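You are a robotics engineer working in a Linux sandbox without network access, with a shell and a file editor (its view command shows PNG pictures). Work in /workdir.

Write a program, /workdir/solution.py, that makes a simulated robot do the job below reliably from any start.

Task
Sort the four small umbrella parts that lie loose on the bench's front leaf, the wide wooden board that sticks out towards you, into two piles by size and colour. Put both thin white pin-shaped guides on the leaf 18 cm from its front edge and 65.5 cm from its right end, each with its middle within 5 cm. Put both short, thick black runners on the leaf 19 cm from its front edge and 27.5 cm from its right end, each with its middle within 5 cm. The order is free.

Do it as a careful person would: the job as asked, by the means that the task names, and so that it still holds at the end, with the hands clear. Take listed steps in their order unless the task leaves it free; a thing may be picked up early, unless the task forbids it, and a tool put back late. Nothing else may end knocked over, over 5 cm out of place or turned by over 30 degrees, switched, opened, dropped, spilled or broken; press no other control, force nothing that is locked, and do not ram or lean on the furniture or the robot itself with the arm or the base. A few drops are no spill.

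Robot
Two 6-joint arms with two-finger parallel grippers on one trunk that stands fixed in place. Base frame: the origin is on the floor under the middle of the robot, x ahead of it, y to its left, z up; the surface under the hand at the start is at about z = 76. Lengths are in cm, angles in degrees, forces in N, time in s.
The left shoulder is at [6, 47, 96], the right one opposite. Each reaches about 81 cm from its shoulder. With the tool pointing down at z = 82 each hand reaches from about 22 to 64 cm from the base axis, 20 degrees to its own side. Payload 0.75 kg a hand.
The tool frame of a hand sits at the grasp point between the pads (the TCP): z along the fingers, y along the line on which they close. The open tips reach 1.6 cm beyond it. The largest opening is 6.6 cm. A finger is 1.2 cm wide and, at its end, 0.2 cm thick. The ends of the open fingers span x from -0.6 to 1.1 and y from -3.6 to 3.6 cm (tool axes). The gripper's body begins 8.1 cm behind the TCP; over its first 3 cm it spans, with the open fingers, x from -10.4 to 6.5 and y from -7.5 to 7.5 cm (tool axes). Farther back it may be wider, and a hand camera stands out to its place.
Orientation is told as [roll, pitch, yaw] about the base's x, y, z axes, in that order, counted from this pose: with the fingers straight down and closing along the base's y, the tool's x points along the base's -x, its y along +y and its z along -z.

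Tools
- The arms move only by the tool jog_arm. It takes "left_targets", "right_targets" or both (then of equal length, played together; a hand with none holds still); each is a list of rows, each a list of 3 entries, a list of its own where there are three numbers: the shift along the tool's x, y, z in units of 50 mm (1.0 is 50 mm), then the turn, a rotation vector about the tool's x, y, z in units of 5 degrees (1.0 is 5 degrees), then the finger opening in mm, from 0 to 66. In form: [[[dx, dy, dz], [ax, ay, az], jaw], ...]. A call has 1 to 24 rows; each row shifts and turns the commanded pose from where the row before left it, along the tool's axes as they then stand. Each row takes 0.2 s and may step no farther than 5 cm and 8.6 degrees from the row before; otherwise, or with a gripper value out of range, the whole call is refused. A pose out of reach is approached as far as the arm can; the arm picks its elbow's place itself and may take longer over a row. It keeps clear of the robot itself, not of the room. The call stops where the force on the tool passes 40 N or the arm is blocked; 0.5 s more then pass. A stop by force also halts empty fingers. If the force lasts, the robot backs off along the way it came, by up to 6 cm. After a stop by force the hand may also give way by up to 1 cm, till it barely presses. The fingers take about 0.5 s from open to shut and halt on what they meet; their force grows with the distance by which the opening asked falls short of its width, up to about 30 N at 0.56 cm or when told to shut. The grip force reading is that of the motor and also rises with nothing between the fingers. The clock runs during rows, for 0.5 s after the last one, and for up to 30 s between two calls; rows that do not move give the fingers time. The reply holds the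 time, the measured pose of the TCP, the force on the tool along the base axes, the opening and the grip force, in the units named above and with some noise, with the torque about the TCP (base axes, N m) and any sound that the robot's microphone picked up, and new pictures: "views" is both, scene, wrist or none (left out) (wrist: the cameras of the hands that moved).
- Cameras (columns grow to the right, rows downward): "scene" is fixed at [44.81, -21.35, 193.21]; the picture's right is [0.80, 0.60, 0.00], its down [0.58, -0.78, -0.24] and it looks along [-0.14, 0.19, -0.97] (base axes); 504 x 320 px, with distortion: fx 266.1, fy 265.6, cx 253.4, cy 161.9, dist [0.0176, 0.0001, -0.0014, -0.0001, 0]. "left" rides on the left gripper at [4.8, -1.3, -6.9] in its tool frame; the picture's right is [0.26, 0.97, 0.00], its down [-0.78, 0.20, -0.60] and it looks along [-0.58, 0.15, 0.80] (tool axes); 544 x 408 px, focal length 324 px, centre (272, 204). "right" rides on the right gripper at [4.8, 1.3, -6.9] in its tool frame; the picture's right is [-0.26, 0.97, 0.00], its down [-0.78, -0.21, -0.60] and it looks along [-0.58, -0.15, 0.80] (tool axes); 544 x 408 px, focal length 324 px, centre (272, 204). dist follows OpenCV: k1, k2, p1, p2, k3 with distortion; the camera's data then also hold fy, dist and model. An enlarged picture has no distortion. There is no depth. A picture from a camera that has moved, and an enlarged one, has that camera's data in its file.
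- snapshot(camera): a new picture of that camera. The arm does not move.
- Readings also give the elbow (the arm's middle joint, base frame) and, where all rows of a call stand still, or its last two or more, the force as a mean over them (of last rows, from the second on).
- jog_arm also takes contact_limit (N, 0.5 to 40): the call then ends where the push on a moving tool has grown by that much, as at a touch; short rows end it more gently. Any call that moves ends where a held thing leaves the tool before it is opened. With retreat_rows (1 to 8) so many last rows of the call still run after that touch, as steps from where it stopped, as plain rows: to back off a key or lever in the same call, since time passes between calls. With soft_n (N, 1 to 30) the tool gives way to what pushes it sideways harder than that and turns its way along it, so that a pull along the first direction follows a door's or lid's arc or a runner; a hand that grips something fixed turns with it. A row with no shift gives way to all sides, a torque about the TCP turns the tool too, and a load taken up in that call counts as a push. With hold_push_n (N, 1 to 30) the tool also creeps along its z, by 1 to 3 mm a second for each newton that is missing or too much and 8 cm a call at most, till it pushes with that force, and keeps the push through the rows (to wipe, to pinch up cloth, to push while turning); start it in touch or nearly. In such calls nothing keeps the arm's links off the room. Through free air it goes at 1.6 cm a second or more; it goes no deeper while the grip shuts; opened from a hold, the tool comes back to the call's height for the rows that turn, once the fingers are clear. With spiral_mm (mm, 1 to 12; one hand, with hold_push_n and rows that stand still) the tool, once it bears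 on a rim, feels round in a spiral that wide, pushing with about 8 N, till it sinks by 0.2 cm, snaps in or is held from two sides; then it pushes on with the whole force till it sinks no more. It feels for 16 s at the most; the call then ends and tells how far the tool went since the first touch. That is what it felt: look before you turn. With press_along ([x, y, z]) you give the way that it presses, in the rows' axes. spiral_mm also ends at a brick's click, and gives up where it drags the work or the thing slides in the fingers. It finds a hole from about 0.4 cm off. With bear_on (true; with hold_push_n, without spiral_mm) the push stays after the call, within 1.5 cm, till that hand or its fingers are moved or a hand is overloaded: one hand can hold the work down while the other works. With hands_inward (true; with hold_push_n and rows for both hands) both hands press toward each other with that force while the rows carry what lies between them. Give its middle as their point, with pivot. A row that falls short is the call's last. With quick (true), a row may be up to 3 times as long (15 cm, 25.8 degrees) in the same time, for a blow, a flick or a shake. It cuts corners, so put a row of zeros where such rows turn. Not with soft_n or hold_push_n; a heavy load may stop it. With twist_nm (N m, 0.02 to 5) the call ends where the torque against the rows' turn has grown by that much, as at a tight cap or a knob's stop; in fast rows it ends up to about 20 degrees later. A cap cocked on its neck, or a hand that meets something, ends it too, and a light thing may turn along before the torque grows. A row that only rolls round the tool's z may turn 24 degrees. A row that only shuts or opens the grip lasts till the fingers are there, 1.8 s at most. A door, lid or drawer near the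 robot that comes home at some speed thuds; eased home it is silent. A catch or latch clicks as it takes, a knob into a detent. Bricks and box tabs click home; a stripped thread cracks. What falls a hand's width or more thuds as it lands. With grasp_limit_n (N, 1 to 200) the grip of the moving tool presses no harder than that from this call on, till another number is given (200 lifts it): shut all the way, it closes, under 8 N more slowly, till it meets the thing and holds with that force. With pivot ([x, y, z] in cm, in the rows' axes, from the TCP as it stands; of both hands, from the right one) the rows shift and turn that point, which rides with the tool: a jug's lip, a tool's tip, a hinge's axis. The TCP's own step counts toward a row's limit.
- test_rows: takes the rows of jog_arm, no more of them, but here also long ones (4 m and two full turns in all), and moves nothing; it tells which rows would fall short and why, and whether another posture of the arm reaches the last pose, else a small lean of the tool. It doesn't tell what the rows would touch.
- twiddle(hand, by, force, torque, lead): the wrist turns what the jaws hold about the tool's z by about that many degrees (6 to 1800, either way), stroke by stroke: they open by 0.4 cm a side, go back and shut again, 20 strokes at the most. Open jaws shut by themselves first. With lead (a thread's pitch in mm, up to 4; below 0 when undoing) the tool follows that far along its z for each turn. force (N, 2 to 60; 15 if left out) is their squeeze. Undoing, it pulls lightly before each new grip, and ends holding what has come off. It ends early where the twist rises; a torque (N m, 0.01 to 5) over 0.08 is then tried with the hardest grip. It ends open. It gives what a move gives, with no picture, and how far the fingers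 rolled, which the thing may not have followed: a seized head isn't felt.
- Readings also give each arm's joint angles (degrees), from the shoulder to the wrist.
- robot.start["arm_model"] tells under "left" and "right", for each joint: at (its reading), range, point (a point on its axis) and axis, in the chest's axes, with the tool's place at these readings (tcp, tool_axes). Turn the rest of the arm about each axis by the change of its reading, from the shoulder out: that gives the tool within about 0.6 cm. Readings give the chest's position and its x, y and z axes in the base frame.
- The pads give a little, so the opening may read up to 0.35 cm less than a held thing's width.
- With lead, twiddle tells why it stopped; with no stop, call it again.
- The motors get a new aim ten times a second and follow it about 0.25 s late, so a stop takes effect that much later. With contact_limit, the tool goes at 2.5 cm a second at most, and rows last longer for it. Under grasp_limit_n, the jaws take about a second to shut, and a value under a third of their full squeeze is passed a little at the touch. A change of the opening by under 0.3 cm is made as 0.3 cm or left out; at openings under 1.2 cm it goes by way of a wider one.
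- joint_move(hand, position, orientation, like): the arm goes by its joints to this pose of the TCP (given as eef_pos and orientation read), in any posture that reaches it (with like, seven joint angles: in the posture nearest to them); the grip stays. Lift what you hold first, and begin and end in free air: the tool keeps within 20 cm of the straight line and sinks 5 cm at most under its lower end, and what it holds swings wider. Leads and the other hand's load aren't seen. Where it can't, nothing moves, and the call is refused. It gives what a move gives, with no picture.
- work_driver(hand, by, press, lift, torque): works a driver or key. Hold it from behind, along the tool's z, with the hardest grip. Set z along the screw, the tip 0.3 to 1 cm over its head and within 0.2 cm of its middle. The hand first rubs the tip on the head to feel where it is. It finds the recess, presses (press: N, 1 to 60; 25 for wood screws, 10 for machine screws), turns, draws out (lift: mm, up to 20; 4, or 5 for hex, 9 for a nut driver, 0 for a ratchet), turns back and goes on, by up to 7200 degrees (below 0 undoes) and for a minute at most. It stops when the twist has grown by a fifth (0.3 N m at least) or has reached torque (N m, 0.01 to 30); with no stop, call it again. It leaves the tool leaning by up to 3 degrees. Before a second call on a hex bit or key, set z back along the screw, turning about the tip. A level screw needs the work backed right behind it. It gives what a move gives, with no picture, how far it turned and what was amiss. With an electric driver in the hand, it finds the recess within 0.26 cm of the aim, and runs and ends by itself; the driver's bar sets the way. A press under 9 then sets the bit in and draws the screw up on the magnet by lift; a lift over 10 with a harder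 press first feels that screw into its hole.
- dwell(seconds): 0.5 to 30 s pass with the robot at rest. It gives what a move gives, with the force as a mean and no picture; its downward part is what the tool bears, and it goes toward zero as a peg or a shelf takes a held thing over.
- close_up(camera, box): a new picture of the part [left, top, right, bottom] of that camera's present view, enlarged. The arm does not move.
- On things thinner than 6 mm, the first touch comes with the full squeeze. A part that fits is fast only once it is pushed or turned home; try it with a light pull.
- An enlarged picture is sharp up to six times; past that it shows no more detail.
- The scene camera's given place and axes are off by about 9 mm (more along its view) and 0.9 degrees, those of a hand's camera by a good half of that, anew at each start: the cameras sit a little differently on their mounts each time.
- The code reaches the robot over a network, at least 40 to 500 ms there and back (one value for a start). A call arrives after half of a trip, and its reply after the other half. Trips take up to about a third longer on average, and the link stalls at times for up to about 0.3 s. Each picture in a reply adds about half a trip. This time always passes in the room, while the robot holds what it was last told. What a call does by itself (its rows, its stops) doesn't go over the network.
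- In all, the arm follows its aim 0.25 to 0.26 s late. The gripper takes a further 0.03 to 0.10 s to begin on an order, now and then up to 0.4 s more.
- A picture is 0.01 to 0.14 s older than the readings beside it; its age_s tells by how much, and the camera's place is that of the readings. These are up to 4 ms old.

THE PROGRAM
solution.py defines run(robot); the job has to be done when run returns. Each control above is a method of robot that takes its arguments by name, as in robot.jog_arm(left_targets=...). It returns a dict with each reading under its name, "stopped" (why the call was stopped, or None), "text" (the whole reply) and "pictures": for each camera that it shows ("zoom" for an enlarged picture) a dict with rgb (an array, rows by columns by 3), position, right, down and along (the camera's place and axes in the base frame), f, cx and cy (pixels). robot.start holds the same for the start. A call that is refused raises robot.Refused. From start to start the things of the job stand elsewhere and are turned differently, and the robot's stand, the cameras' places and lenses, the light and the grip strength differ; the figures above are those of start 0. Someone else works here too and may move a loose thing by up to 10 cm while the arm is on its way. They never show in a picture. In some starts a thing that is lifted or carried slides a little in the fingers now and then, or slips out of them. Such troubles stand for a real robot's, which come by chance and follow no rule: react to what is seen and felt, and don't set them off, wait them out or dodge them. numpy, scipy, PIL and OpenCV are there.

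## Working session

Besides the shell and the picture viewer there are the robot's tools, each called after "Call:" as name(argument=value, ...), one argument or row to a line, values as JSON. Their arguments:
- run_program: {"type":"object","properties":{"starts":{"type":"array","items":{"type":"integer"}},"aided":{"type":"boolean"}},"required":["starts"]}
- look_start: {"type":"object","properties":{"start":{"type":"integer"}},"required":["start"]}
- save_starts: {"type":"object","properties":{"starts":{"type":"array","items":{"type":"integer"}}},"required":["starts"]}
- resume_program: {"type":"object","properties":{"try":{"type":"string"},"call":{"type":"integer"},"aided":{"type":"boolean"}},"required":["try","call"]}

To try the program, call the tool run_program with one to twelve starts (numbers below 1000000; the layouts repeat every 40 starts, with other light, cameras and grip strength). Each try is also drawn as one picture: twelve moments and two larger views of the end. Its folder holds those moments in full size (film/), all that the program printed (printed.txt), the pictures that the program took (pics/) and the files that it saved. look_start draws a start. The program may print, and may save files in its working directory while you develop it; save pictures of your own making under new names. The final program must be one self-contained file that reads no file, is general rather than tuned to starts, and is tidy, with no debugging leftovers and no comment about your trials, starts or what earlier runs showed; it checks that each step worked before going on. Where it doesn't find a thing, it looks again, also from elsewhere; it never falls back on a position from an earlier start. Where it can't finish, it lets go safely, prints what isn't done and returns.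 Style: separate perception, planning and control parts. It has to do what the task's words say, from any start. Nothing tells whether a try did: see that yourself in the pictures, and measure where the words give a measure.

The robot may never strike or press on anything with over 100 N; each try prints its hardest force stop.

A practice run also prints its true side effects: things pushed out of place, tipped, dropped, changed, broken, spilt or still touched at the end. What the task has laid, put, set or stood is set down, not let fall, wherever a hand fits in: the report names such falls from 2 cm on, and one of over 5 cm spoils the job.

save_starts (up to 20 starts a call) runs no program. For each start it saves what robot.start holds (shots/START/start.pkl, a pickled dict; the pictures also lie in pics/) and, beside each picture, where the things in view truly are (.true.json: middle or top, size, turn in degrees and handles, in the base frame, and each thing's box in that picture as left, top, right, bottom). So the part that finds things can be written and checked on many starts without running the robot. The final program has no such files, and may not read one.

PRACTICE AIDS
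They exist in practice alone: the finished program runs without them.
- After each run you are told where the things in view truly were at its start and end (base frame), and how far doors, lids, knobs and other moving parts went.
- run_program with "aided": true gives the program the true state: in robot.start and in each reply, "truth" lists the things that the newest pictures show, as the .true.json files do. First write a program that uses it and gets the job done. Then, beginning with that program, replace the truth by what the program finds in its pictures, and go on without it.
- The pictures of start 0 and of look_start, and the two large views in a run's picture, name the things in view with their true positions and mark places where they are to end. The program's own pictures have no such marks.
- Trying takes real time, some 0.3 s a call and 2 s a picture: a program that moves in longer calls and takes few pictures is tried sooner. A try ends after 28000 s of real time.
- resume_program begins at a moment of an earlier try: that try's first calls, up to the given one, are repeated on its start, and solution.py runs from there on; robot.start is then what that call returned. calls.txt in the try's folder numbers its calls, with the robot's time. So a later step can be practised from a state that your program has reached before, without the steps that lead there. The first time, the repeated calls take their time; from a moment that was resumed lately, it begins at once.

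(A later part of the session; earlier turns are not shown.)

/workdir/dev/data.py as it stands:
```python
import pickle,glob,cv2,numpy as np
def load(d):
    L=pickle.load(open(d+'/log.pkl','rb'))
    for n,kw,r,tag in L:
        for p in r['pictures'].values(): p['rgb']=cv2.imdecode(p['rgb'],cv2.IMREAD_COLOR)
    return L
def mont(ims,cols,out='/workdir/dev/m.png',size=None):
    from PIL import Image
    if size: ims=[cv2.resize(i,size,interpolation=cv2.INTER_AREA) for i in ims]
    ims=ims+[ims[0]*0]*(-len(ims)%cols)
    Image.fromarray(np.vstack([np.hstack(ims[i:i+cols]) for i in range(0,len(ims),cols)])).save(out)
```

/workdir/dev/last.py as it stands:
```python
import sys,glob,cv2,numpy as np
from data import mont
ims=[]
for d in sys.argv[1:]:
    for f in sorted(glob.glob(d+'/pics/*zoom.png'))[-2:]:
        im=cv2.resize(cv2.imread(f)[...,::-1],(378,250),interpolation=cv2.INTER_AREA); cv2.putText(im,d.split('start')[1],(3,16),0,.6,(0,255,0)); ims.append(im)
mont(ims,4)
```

View /workdir/dev/m.png

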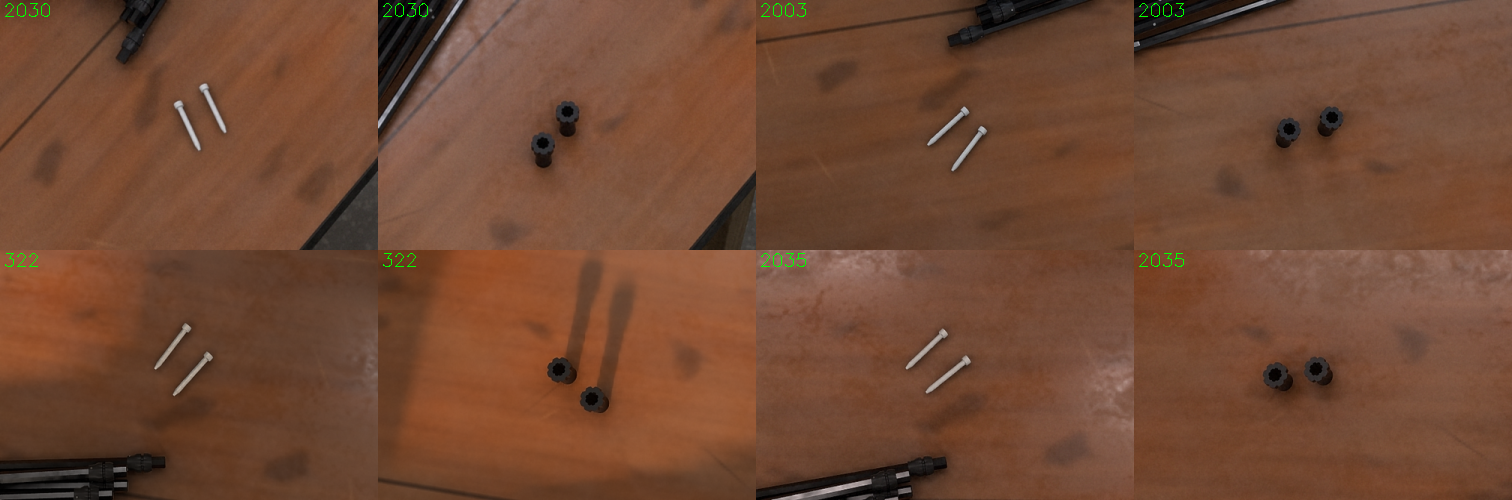

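Call:
run_program(
  starts=[50004,61005,72010,83012,94017,105023,116025,127027,138033,149038,160030,171039],
)

```text
start 50004: the program ran to its end; ended at 196 s after 79 calls; force stops 0; side effects: none; picture: runs/035_start50004/film.png
truly, at the start (base frame, cm): white spring guide middle [48.5, 1.2, 76.4], turned 13.0 degrees; bench front leaf top [40.0, 13.0, 76.0], turned -90.0 degrees; black runner middle [36.8, -13.5, 77.6], turned 117.0 degrees; white spring guide middle [32.0, 0.8, 76.4], turned 93.0 degrees; black runner middle [32.8, -13.7, 77.6], turned 6.0 degrees; umbrella shaft middle [61.1, -15.0, 77.8], turned -78.0 degrees; umbrella shaft middle [58.9, -11.5, 76.7], turned -80.0 degrees; umbrella shaft middle [61.4, -15.0, 76.7], turned -81.0 degrees; umbrella shaft middle [62.9, -16.2, 77.9], turned -80.0 degrees; umbrella shaft middle [63.8, -18.7, 76.7], turned -80.0 degrees; umbrella shaft middle [64.7, -15.0, 78.7], turned -81.0 degrees; umbrella shaft middle [64.3, -15.8, 77.5], turned -80.0 degrees; umbrella shaft middle [66.4, -20.1, 77.9], turned -81.0 degrees; umbrella shaft middle [65.4, -16.4, 76.7], turned -80.0 degrees; umbrella shaft middle [66.7, -15.2, 79.1], turned -80.0 degrees; umbrella shaft middle [67.5, -20.2, 76.7], turned -80.0 degrees
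truly, at the end (base frame, cm): white spring guide middle [45.0, 18.3, 76.4], turned -30.0 degrees; bench front leaf top [40.0, 13.0, 76.0], turned -90.0 degrees; black runner middle [47.4, -22.9, 77.6], turned 116.0 degrees; white spring guide middle [42.8, 14.6, 76.4], turned 139.0 degrees; black runner middle [44.0, -21.2, 77.6], turned -39.0 degrees; spring coil middle [63.5, -56.7, 77.0], slid to -0.0 (shut 0.0, open -5.5); spring coil middle [63.9, -55.2, 77.5], slid to -0.0 (shut 0.0, open -5.5); spring coil middle [63.9, -66.8, 77.5], slid to -0.0 (shut 0.0, open -5.5); spring coil middle [63.4, -68.2, 77.0], slid to -0.0 (shut 0.0, open -5.5); spring coil middle [67.0, -54.9, 78.9], slid to 0.0 (shut 0.0, open -5.5)
truly, parts that move: spring coil slides from 0 (shut) to -55 (open) mm: -0 at the start, -0 to -0 on the way, 0 at the end
Done: a guide is 1.6 cm from its place.
Done: a guide is 2.8 cm from its place.
Done: a runner is 2.1 cm from its place.
Done: a runner is 1.7 cm from its place.

start 61005: the program ran to its end; ended at 176 s after 74 calls; force stops 0; side effects: none; picture: runs/035_start61005/film.png
truly, at the start (base frame, cm): white spring guide middle [48.9, 6.5, 76.4], turned 116.0 degrees; bench front leaf top [45.0, 18.0, 76.0], turned -90.0 degrees; black runner middle [49.7, -0.9, 77.6], turned -172.0 degrees; white spring guide middle [41.0, 8.0, 76.4], turned -44.0 degrees; black runner middle [32.8, -3.6, 77.6], turned -131.0 degrees; umbrella shaft middle [63.9, -6.5, 76.7], turned -80.0 degrees; umbrella shaft middle [66.1, -10.0, 77.8], turned -78.0 degrees; umbrella shaft middle [66.4, -10.0, 76.7], turned -81.0 degrees; umbrella shaft middle [67.9, -11.2, 77.9], turned -80.0 degrees; umbrella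 shaft middle [68.8, -13.8, 76.7], turned -80.0 degrees; umbrella shaft middle [69.7, -10.0, 78.7], turned -81.0 degrees; umbrella shaft middle [69.3, -10.8, 77.5], turned -80.0 degrees
truly, at the end (base frame, cm): white spring guide middle [49.6, 21.6, 76.4], turned 148.0 degrees; bench front leaf top [45.0, 18.0, 76.0], turned -90.0 degrees; black runner middle [50.2, -19.2, 77.6], turned -173.0 degrees; white spring guide middle [48.5, 18.5, 76.4], turned -29.0 degrees; black runner middle [49.8, -15.1, 77.6], turned -100.0 degrees
Done: a guide is 1.7 cm from its place.
Done: a guide is 1.6 cm from its place.
Done: a runner is 1.9 cm from its place.
Done: a runner is 2.3 cm from its place.

start 72010: the program ran to its end; ended at 186 s after 77 calls; force stops 0; side effects: none; picture: runs/035_start72010/film.png
truly, at the start (base frame, cm): white spring guide middle [47.0, 8.2, 76.4], turned -97.0 degrees; bench front leaf top [45.0, 18.0, 76.0], turned -90.0 degrees; black runner middle [54.8, -0.8, 77.6], turned -143.0 degrees; white spring guide middle [38.0, 7.8, 76.4], turned 138.0 degrees; black runner middle [35.7, 2.0, 77.6], turned -173.0 degrees; umbrella shaft middle [63.9, -6.5, 76.7], turned -80.0 degrees; umbrella shaft middle [66.1, -10.0, 77.8], turned -78.0 degrees; umbrella shaft middle [66.4, -10.0, 76.7], turned -81.0 degrees
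truly, at the end (base frame, cm): white spring guide middle [50.0, 22.4, 76.4], turned -37.0 degrees; bench front leaf top [45.0, 18.0, 76.0], turned -90.0 degrees; black runner middle [50.6, -19.3, 77.6], turned -141.0 degrees; white spring guide middle [48.7, 19.1, 76.4], turned 139.0 degrees; black runner middle [51.1, -15.3, 77.6], turned -143.0 degrees
Done: a guide is 1.4 cm from its place.
Done: a guide is 2.1 cm from its place.
Done: a runner is 2.1 cm from its place.
Done: a runner is 2.0 cm from its place.

start 83012: the program ran to its end; ended at 184 s after 79 calls; force stops 0; side effects: none; picture: runs/035_start83012/film.png
truly, at the start (base frame, cm): white spring guide middle [43.0, 2.3, 76.4], turned 70.0 degrees; bench front leaf top [40.0, 13.0, 76.0], turned -90.0 degrees; black runner middle [42.9, -10.4, 77.6], turned -24.0 degrees; white spring guide middle [34.2, 3.3, 76.4], turned -66.0 degrees; black runner middle [31.1, -9.7, 77.6], turned 133.0 degrees; umbrella shaft middle [58.9, -11.5, 76.7], turned -80.0 degrees; umbrella shaft middle [61.1, -15.0, 77.8], turned -78.0 degrees
truly, at the end (base frame, cm): white spring guide middle [45.6, 17.0, 76.4], turned 116.0 degrees; bench front leaf top [40.0, 13.0, 76.0], turned -90.0 degrees; black runner middle [45.9, -23.9, 77.6], turned -27.0 degrees; white spring guide middle [43.2, 14.9, 76.4], turned -66.0 degrees; black runner middle [45.2, -20.1, 77.6], turned 179.0 degrees; spring coil middle [63.5, -56.7, 77.0], slid to -0.0 (shut 0.0, open -5.5); spring coil middle [63.9, -55.2, 77.5], slid to -0.0 (shut 0.0, open -5.5); spring coil middle [63.9, -66.8, 77.5], slid to -0.0 (shut 0.0, open -5.5); spring coil middle [63.5, -68.2, 77.0], slid to -0.0 (shut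 0.0, open -5.5); spring coil middle [67.0, -54.9, 78.9], slid to 0.0 (shut 0.0, open -5.5)
truly, parts that move: spring coil slides from 0 (shut) to -55 (open) mm: -0 at the start, -0 to -0 on the way, 0 at the end
Done: a guide is 1.8 cm from its place.
Done: a guide is 1.5 cm from its place.
Done: a runner is 1.7 cm from its place.
Done: a runner is 2.1 cm from its place.

start 94017: the program ran to its end; ended at 204 s after 82 calls; force stops 0; side effects: none; picture: runs/035_start94017/film.png
truly, at the start (base frame, cm): white spring guide middle [47.9, 1.2, 76.4], turned -133.0 degrees; bench front leaf top [40.0, 13.0, 76.0], turned -90.0 degrees; black runner middle [46.6, -11.4, 77.6], turned -170.0 degrees; white spring guide middle [29.4, 0.1, 76.4], turned -139.0 degrees; black runner middle [42.4, -10.3, 77.6], turned -167.0 degrees; umbrella shaft middle [58.9, -11.5, 76.7], turned -80.0 degrees; umbrella shaft middle [61.1, -15.0, 77.8], turned -78.0 degrees; umbrella shaft middle [61.4, -15.0, 76.7], turned -81.0 degrees; umbrella shaft middle [62.9, -16.2, 77.9], turned -80.0 degrees; umbrella shaft middle [64.7, -15.0, 78.7], turned -81.0 degrees; umbrella shaft middle [64.3, -15.8, 77.5], turned -80.0 degrees; umbrella shaft middle [66.7, -15.2, 79.1], turned -80.0 degrees; umbrella shaft middle [63.8, -18.7, 76.7], turned -80.0 degrees; umbrella shaft middle [65.4, -16.4, 76.7], turned -80.0 degrees; umbrella shaft middle [66.4, -20.1, 77.9], turned -81.0 degrees; umbrella shaft middle [67.2, -16.7, 77.8], turned -81.0 degrees
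truly, at the end (base frame, cm): white spring guide middle [42.6, 16.2, 76.4], turned -148.0 degrees; bench front leaf top [40.0, 13.0, 76.0], turned -90.0 degrees; black runner middle [44.5, -24.5, 77.6], turned -169.0 degrees; white spring guide middle [44.8, 13.7, 76.4], turned -139.0 degrees; black runner middle [46.1, -20.9, 77.6], turned -137.0 degrees; spring coil middle [63.5, -56.7, 77.0], slid to -0.0 (shut 0.0, open -5.5); spring coil middle [63.9, -55.2, 77.5], slid to -0.0 (shut 0.0, open -5.5); spring coil middle [63.9, -66.8, 77.5], slid to -0.0 (shut 0.0, open -5.5); spring coil middle [63.4, -68.2, 77.0], slid to -0.0 (shut 0.0, open -5.5); spring coil middle [67.0, -54.9, 78.9], slid to 0.0 (shut 0.0, open -5.5)
truly, parts that move: spring coil slides from 0 (shut) to -55 (open) mm: -0 at the start, -0 to -0 on the way, 0 at the end
Done: a guide is 2.0 cm from its place.
Done: a guide is 1.3 cm from its place.
Done: a runner is 2.1 cm from its place.
Done: a runner is 2.0 cm from its place.

start 105023: the program ran to its end; ended at 181 s after 75 calls; force stops 0; side effects: none; picture: runs/035_start105023/film.png
truly, at the start (base frame, cm): white spring guide middle [41.7, 2.5, 76.4], turned -22.0 degrees; bench front leaf top [40.0, 13.0, 76.0], turned -90.0 degrees; black runner middle [44.9, -8.4, 77.6], turned -137.0 degrees; white spring guide middle [30.7, 2.7, 76.4], turned -93.0 degrees; black runner middle [38.6, -11.1, 77.6], turned -90.0 degrees; umbrella shaft middle [61.1, -15.0, 77.8], turned -78.0 degrees; umbrella shaft middle [58.9, -11.5, 76.7], turned -80.0 degrees; umbrella shaft middle [62.9, -16.2, 77.9], turned -80.0 degrees; umbrella shaft middle [61.4, -15.0, 76.7], turned -81.0 degrees; umbrella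 shaft middle [64.7, -15.0, 78.7], turned -81.0 degrees; umbrella shaft middle [63.8, -18.7, 76.7], turned -80.0 degrees; umbrella shaft middle [64.3, -15.8, 77.5], turned -80.0 degrees; umbrella shaft middle [66.4, -20.1, 77.9], turned -81.0 degrees; umbrella shaft middle [66.7, -15.2, 79.1], turned -80.0 degrees; umbrella shaft middle [65.4, -16.4, 76.7], turned -80.0 degrees; umbrella shaft middle [67.2, -16.7, 77.8], turned -81.0 degrees
truly, at the end (base frame, cm): bench front leaf top [40.0, 13.0, 76.0], turned -90.0 degrees; black runner middle [43.6, -20.3, 77.6], turned 149.0 degrees; white spring guide middle [43.7, 14.0, 76.4], turned -33.0 degrees; black runner middle [46.4, -24.1, 77.6], turned -91.0 degrees; spring coil middle [63.5, -56.7, 77.0], slid to -0.0 (shut 0.0, open -5.5); spring coil middle [63.9, -55.2, 77.5], slid to -0.0 (shut 0.0, open -5.5); spring coil middle [63.9, -66.8, 77.5], slid to -0.0 (shut 0.0, open -5.5); spring coil middle [63.4, -68.2, 77.0], slid to -0.0 (shut 0.0, open -5.5); spring coil middle [67.0, -54.9, 78.9], slid to 0.0 (shut 0.0, open -5.5)
truly, parts that move: spring coil slides from 0 (shut) to -55 (open) mm: -0 at the start, -0 to -0 on the way, 0 at the end
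Done: a guide is 2.0 cm from its place.
Done: a guide is 1.7 cm from its place.
Done: a runner is 2.5 cm from its place.
Done: a runner is 2.2 cm from its place.

start 116025: the program ran to its end; ended at 190 s after 77 calls; force stops 0; side effects: none; picture: runs/035_start116025/film.png
truly, at the start (base frame, cm): white spring guide middle [48.7, 5.8, 76.4], turned -84.0 degrees; bench front leaf top [45.0, 18.0, 76.0], turned -90.0 degrees; black runner middle [41.5, -11.3, 77.6], turned -89.0 degrees; white spring guide middle [40.7, 7.7, 76.4], turned 63.0 degrees; black runner middle [33.7, -7.9, 77.6], turned -59.0 degrees; umbrella shaft middle [66.1, -10.0, 77.8], turned -78.0 degrees; umbrella shaft middle [63.9, -6.5, 76.7], turned -80.0 degrees; umbrella shaft middle [66.4, -10.0, 76.7], turned -81.0 degrees; umbrella shaft middle [67.9, -11.2, 77.9], turned -80.0 degrees
truly, at the end (base frame, cm): white spring guide middle [49.9, 22.1, 76.4], turned -37.0 degrees; bench front leaf top [45.0, 18.0, 76.0], turned -90.0 degrees; black runner middle [51.9, -18.7, 77.6], turned -88.0 degrees; white spring guide middle [48.2, 18.8, 76.4], turned 139.0 degrees; black runner middle [48.7, -16.5, 77.6], turned -121.0 degrees
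Done: a guide is 1.7 cm from its place.
Done: a guide is 2.1 cm from its place.
Done: a runner is 2.1 cm from its place.
Done: a runner is 1.9 cm from its place.

start 127027: the program ran to its end; ended at 175 s after 75 calls; force stops 0; side effects: none; picture: runs/035_start127027/film.png
truly, at the start (base frame, cm): white spring guide middle [47.4, 7.2, 76.4], turned 12.0 degrees; bench front leaf top [45.0, 18.0, 76.0], turned -90.0 degrees; black runner middle [46.6, -7.1, 77.6], turned -113.0 degrees; white spring guide middle [33.8, 7.9, 76.4], turned 132.0 degrees; black runner middle [39.9, -3.3, 77.6], turned -73.0 degrees; umbrella shaft middle [63.9, -6.5, 76.7], turned -80.0 degrees; umbrella shaft middle [66.1, -10.0, 77.8], turned -78.0 degrees; umbrella shaft middle [66.4, -10.0, 76.7], turned -81.0 degrees; umbrella shaft middle [68.0, -11.2, 77.9], turned -80.0 degrees; umbrella shaft middle [68.8, -13.7, 76.7], turned -80.0 degrees; umbrella shaft middle [69.7, -10.0, 78.7], turned -81.0 degrees; umbrella shaft middle [69.3, -10.8, 77.5], turned -80.0 degrees; umbrella shaft middle [71.4, -15.1, 77.9], turned -81.0 degrees; umbrella shaft middle [70.4, -11.3, 76.7], turned -80.0 degrees; umbrella shaft middle [71.7, -10.2, 79.1], turned -80.0 degrees; umbrella shaft middle [72.2, -11.6, 77.8], turned -81.0 degrees
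truly, at the end (base frame, cm): bench front leaf top [45.0, 18.0, 76.0], turned -90.0 degrees; black runner middle [50.6, -19.0, 77.6], turned -112.0 degrees; white spring guide middle [48.5, 19.3, 76.4], turned 148.0 degrees; black runner middle [50.2, -14.9, 77.6], turned -26.0 degrees
Done: a guide is 1.6 cm from its place.
Done: a guide is 1.8 cm from its place.
Done: a runner is 2.3 cm from its place.
Done: a runner is 1.8 cm from its place.

start 138033: the program ran to its end; ended at 183 s after 76 calls; force stops 0; side effects: none; picture: runs/035_start138033/film.png
truly, at the start (base frame, cm): white spring guide middle [45.6, -1.2, 76.4], turned -55.0 degrees; bench front leaf top [40.0, 13.0, 76.0], turned -90.0 degrees; black runner middle [49.9, -7.8, 77.6], turned 61.0 degrees; white spring guide middle [36.0, 0.8, 76.4], turned -120.0 degrees; black runner middle [39.5, -10.5, 77.6], turned 165.0 degrees; umbrella shaft middle [61.1, -15.0, 77.8], turned -78.0 degrees; umbrella shaft middle [58.9, -11.5, 76.7], turned -80.0 degrees; umbrella shaft middle [62.9, -16.2, 77.9], turned -80.0 degrees; umbrella shaft middle [61.4, -15.0, 76.7], turned -81.0 degrees; umbrella shaft middle [64.7, -15.0, 78.7], turned -81.0 degrees; umbrella shaft middle [63.8, -18.7, 76.7], turned -80.0 degrees; umbrella shaft middle [64.3, -15.8, 77.5], turned -80.0 degrees; umbrella shaft middle [66.4, -20.1, 77.9], turned -81.0 degrees; umbrella shaft middle [66.7, -15.2, 79.1], turned -80.0 degrees; umbrella shaft middle [65.4, -16.4, 76.7], turned -80.0 degrees; umbrella shaft middle [67.2, -16.7, 77.8], turned -81.0 degrees
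truly, at the end (base frame, cm): white spring guide middle [45.8, 17.4, 76.4], turned -54.0 degrees; bench front leaf top [40.0, 13.0, 76.0], turned -90.0 degrees; black runner middle [45.0, -19.4, 77.6], turned -14.0 degrees; white spring guide middle [42.6, 15.6, 76.4], turned -44.0 degrees; black runner middle [46.9, -23.4, 77.6], turned 164.0 degrees; spring coil middle [63.5, -56.7, 77.0], slid to -0.0 (shut 0.0, open -5.5); spring coil middle [63.9, -55.2, 77.5], slid to -0.0 (shut 0.0, open -5.5); spring coil middle [63.9, -66.8, 77.5], slid to -0.0 (shut 0.0, open -5.5); spring coil middle [63.4, -68.2, 77.0], slid to -0.0 (shut 0.0, open -5.5); spring coil middle [67.0, -54.9, 78.9], slid to 0.0 (shut 0.0, open -5.5)
truly, parts that move: spring coil slides from 0 (shut) to -55 (open) mm: -0 at the start, -0 to -0 on the way, 0 at the end
Done: a guide is 2.4 cm from its place.
Done: a guide is 1.3 cm from its place.
Done: a runner is 2.0 cm from its place.
Done: a runner is 2.4 cm from its place.

start 149038: the program ran to its end; ended at 186 s after 77 calls; force stops 0; side effects: none; picture: runs/035_start149038/film.png
truly, at the start (base frame, cm): white spring guide middle [44.9, 5.3, 76.4], turned 96.0 degrees; bench front leaf top [40.0, 13.0, 76.0], turned -90.0 degrees; black runner middle [48.8, -13.4, 77.6], turned 129.0 degrees; white spring guide middle [33.0, 3.2, 76.4], turned -97.0 degrees; black runner middle [38.5, -10.2, 77.6], turned 142.0 degrees; umbrella shaft middle [61.1, -15.0, 77.8], turned -78.0 degrees; umbrella shaft middle [58.9, -11.5, 76.7], turned -80.0 degrees; umbrella shaft middle [62.9, -16.2, 77.9], turned -80.0 degrees; umbrella shaft middle [61.4, -15.0, 76.7], turned -81.0 degrees; umbrella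 shaft middle [63.8, -18.7, 76.7], turned -80.0 degrees; umbrella shaft middle [64.7, -15.0, 78.7], turned -81.0 degrees; umbrella shaft middle [64.3, -15.8, 77.5], turned -80.0 degrees; umbrella shaft middle [66.4, -20.1, 77.9], turned -81.0 degrees; umbrella shaft middle [65.4, -16.4, 76.7], turned -80.0 degrees; umbrella shaft middle [66.7, -15.2, 79.1], turned -80.0 degrees; umbrella shaft middle [67.5, -20.2, 76.7], turned -80.0 degrees
truly, at the end (base frame, cm): white spring guide middle [45.6, 16.3, 76.4], turned 126.0 degrees; bench front leaf top [40.0, 13.0, 76.0], turned -90.0 degrees; black runner middle [44.4, -24.0, 77.6], turned 130.0 degrees; white spring guide middle [43.1, 14.2, 76.4], turned -52.0 degrees; black runner middle [46.6, -20.3, 77.6], turned 157.0 degrees; spring coil middle [63.5, -56.7, 77.0], slid to -0.0 (shut 0.0, open -5.5); spring coil middle [63.9, -55.2, 77.5], slid to -0.0 (shut 0.0, open -5.5); spring coil middle [63.9, -66.8, 77.5], slid to -0.0 (shut 0.0, open -5.5); spring coil middle [63.4, -68.2, 77.0], slid to -0.0 (shut 0.0, open -5.5); spring coil middle [67.0, -54.9, 78.9], slid to 0.0 (shut 0.0, open -5.5); spring coil middle [68.2, -55.2, 78.9], slid to 0.0 (shut 0.0, open -5.5)
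truly, parts that move: spring coil slides from 0 (shut) to -55 (open) mm: -0 at the start, -0 to -0 on the way, 0 at the end
Done: a guide is 1.6 cm from its place.
Done: a guide is 1.7 cm from its place.
Done: a runner is 1.8 cm from its place.
Done: a runner is 2.5 cm from its place.

start 160030: the program ran to its end; ended at 198 s after 75 calls; force stops 0; side effects: none; picture: runs/035_start160030/film.png
truly, at the start (base frame, cm): white spring guide middle [53.5, 65.0, 76.4], turned 158.0 degrees; bench front leaf top [40.3, 65.8, 76.0], turned -45.0 degrees; black runner middle [59.4, 55.1, 77.6], turned 6.0 degrees; white spring guide middle [48.4, 60.3, 76.4], turned 128.0 degrees; black runner middle [50.8, 44.4, 77.6], turned -7.0 degrees
truly, at the end (base frame, cm): white spring guide middle [42.2, 68.7, 76.4], turned -157.0 degrees; bench front leaf top [40.3, 65.8, 76.0], turned -45.0 degrees; black runner middle [69.6, 43.6, 77.6], turned -10.0 degrees; white spring guide middle [40.3, 72.0, 76.4], turned -157.0 degrees; black runner middle [66.6, 46.5, 77.6], turned -38.0 degrees
Done: a guide is 2.6 cm from its place.
Done: a guide is 1.5 cm from its place.
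Done: a runner is 1.6 cm from its place.
Done: a runner is 2.9 cm from its place.

start 171039: the program ran to its end; ended at 210 s after 77 calls; force stops 0; side effects: none; picture: runs/035_start171039/film.png
truly, at the start (base frame, cm): white spring guide middle [47.5, 8.7, 76.4], turned -108.0 degrees; bench front leaf top [45.0, 18.0, 76.0], turned -90.0 degrees; black runner middle [47.4, -2.3, 77.6], turned -166.0 degrees; white spring guide middle [36.1, 10.5, 76.4], turned 121.0 degrees; black runner middle [39.7, -2.4, 77.6], turned -7.0 degrees; umbrella shaft middle [66.1, -10.0, 77.8], turned -78.0 degrees; umbrella shaft middle [63.9, -6.5, 76.7], turned -80.0 degrees; umbrella shaft middle [66.4, -10.0, 76.7], turned -81.0 degrees; umbrella shaft middle [68.0, -11.2, 77.9], turned -80.0 degrees; umbrella shaft middle [68.8, -13.7, 76.7], turned -80.0 degrees; umbrella shaft middle [69.7, -10.0, 78.7], turned -81.0 degrees; umbrella shaft middle [69.3, -10.8, 77.5], turned -80.0 degrees; umbrella shaft middle [71.4, -15.1, 77.9], turned -81.0 degrees; umbrella shaft middle [70.4, -11.3, 76.7], turned -80.0 degrees; umbrella shaft middle [71.7, -10.2, 79.1], turned -80.0 degrees; umbrella shaft middle [72.2, -11.6, 77.8], turned -81.0 degrees
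truly, at the end (base frame, cm): white spring guide middle [49.6, 22.5, 76.4], turned -33.0 degrees; bench front leaf top [45.0, 18.0, 76.0], turned -90.0 degrees; black runner middle [50.7, -18.8, 77.6], turned -166.0 degrees; white spring guide middle [47.7, 19.4, 76.4], turned 136.0 degrees; black runner middle [50.4, -14.8, 77.6], turned 37.0 degrees
Done: a guide is 1.2 cm from its place.
Done: a guide is 2.4 cm from its place.
Done: a runner is 2.3 cm from its place.
Done: a runner is 1.7 cm from its place.
```

```bash
cd /workdir/dev; python last.py ../runs/035_start105023 ../runs/035_start127027; cmp ../solution.py ../runs/035_start171039/solution.py && cmp ../solution.py ../runs/034_start322/solution.py && echo same; tail -8 ../solution.py; cat ../runs/03[45]_start*/printed.txt | grep -vc '^Done'
```

```text
same
        for kind in self.layout.missing(LIKELY_SCORE):
            print(f"Not done: not every {kind} was found.")


def run(robot):
    job = Job(robot)
    job.work()
    job.report()
0
```

View /workdir/dev/m.png

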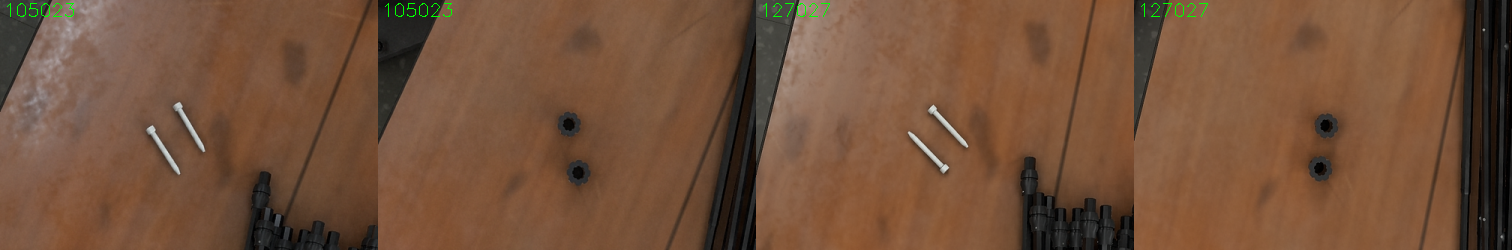

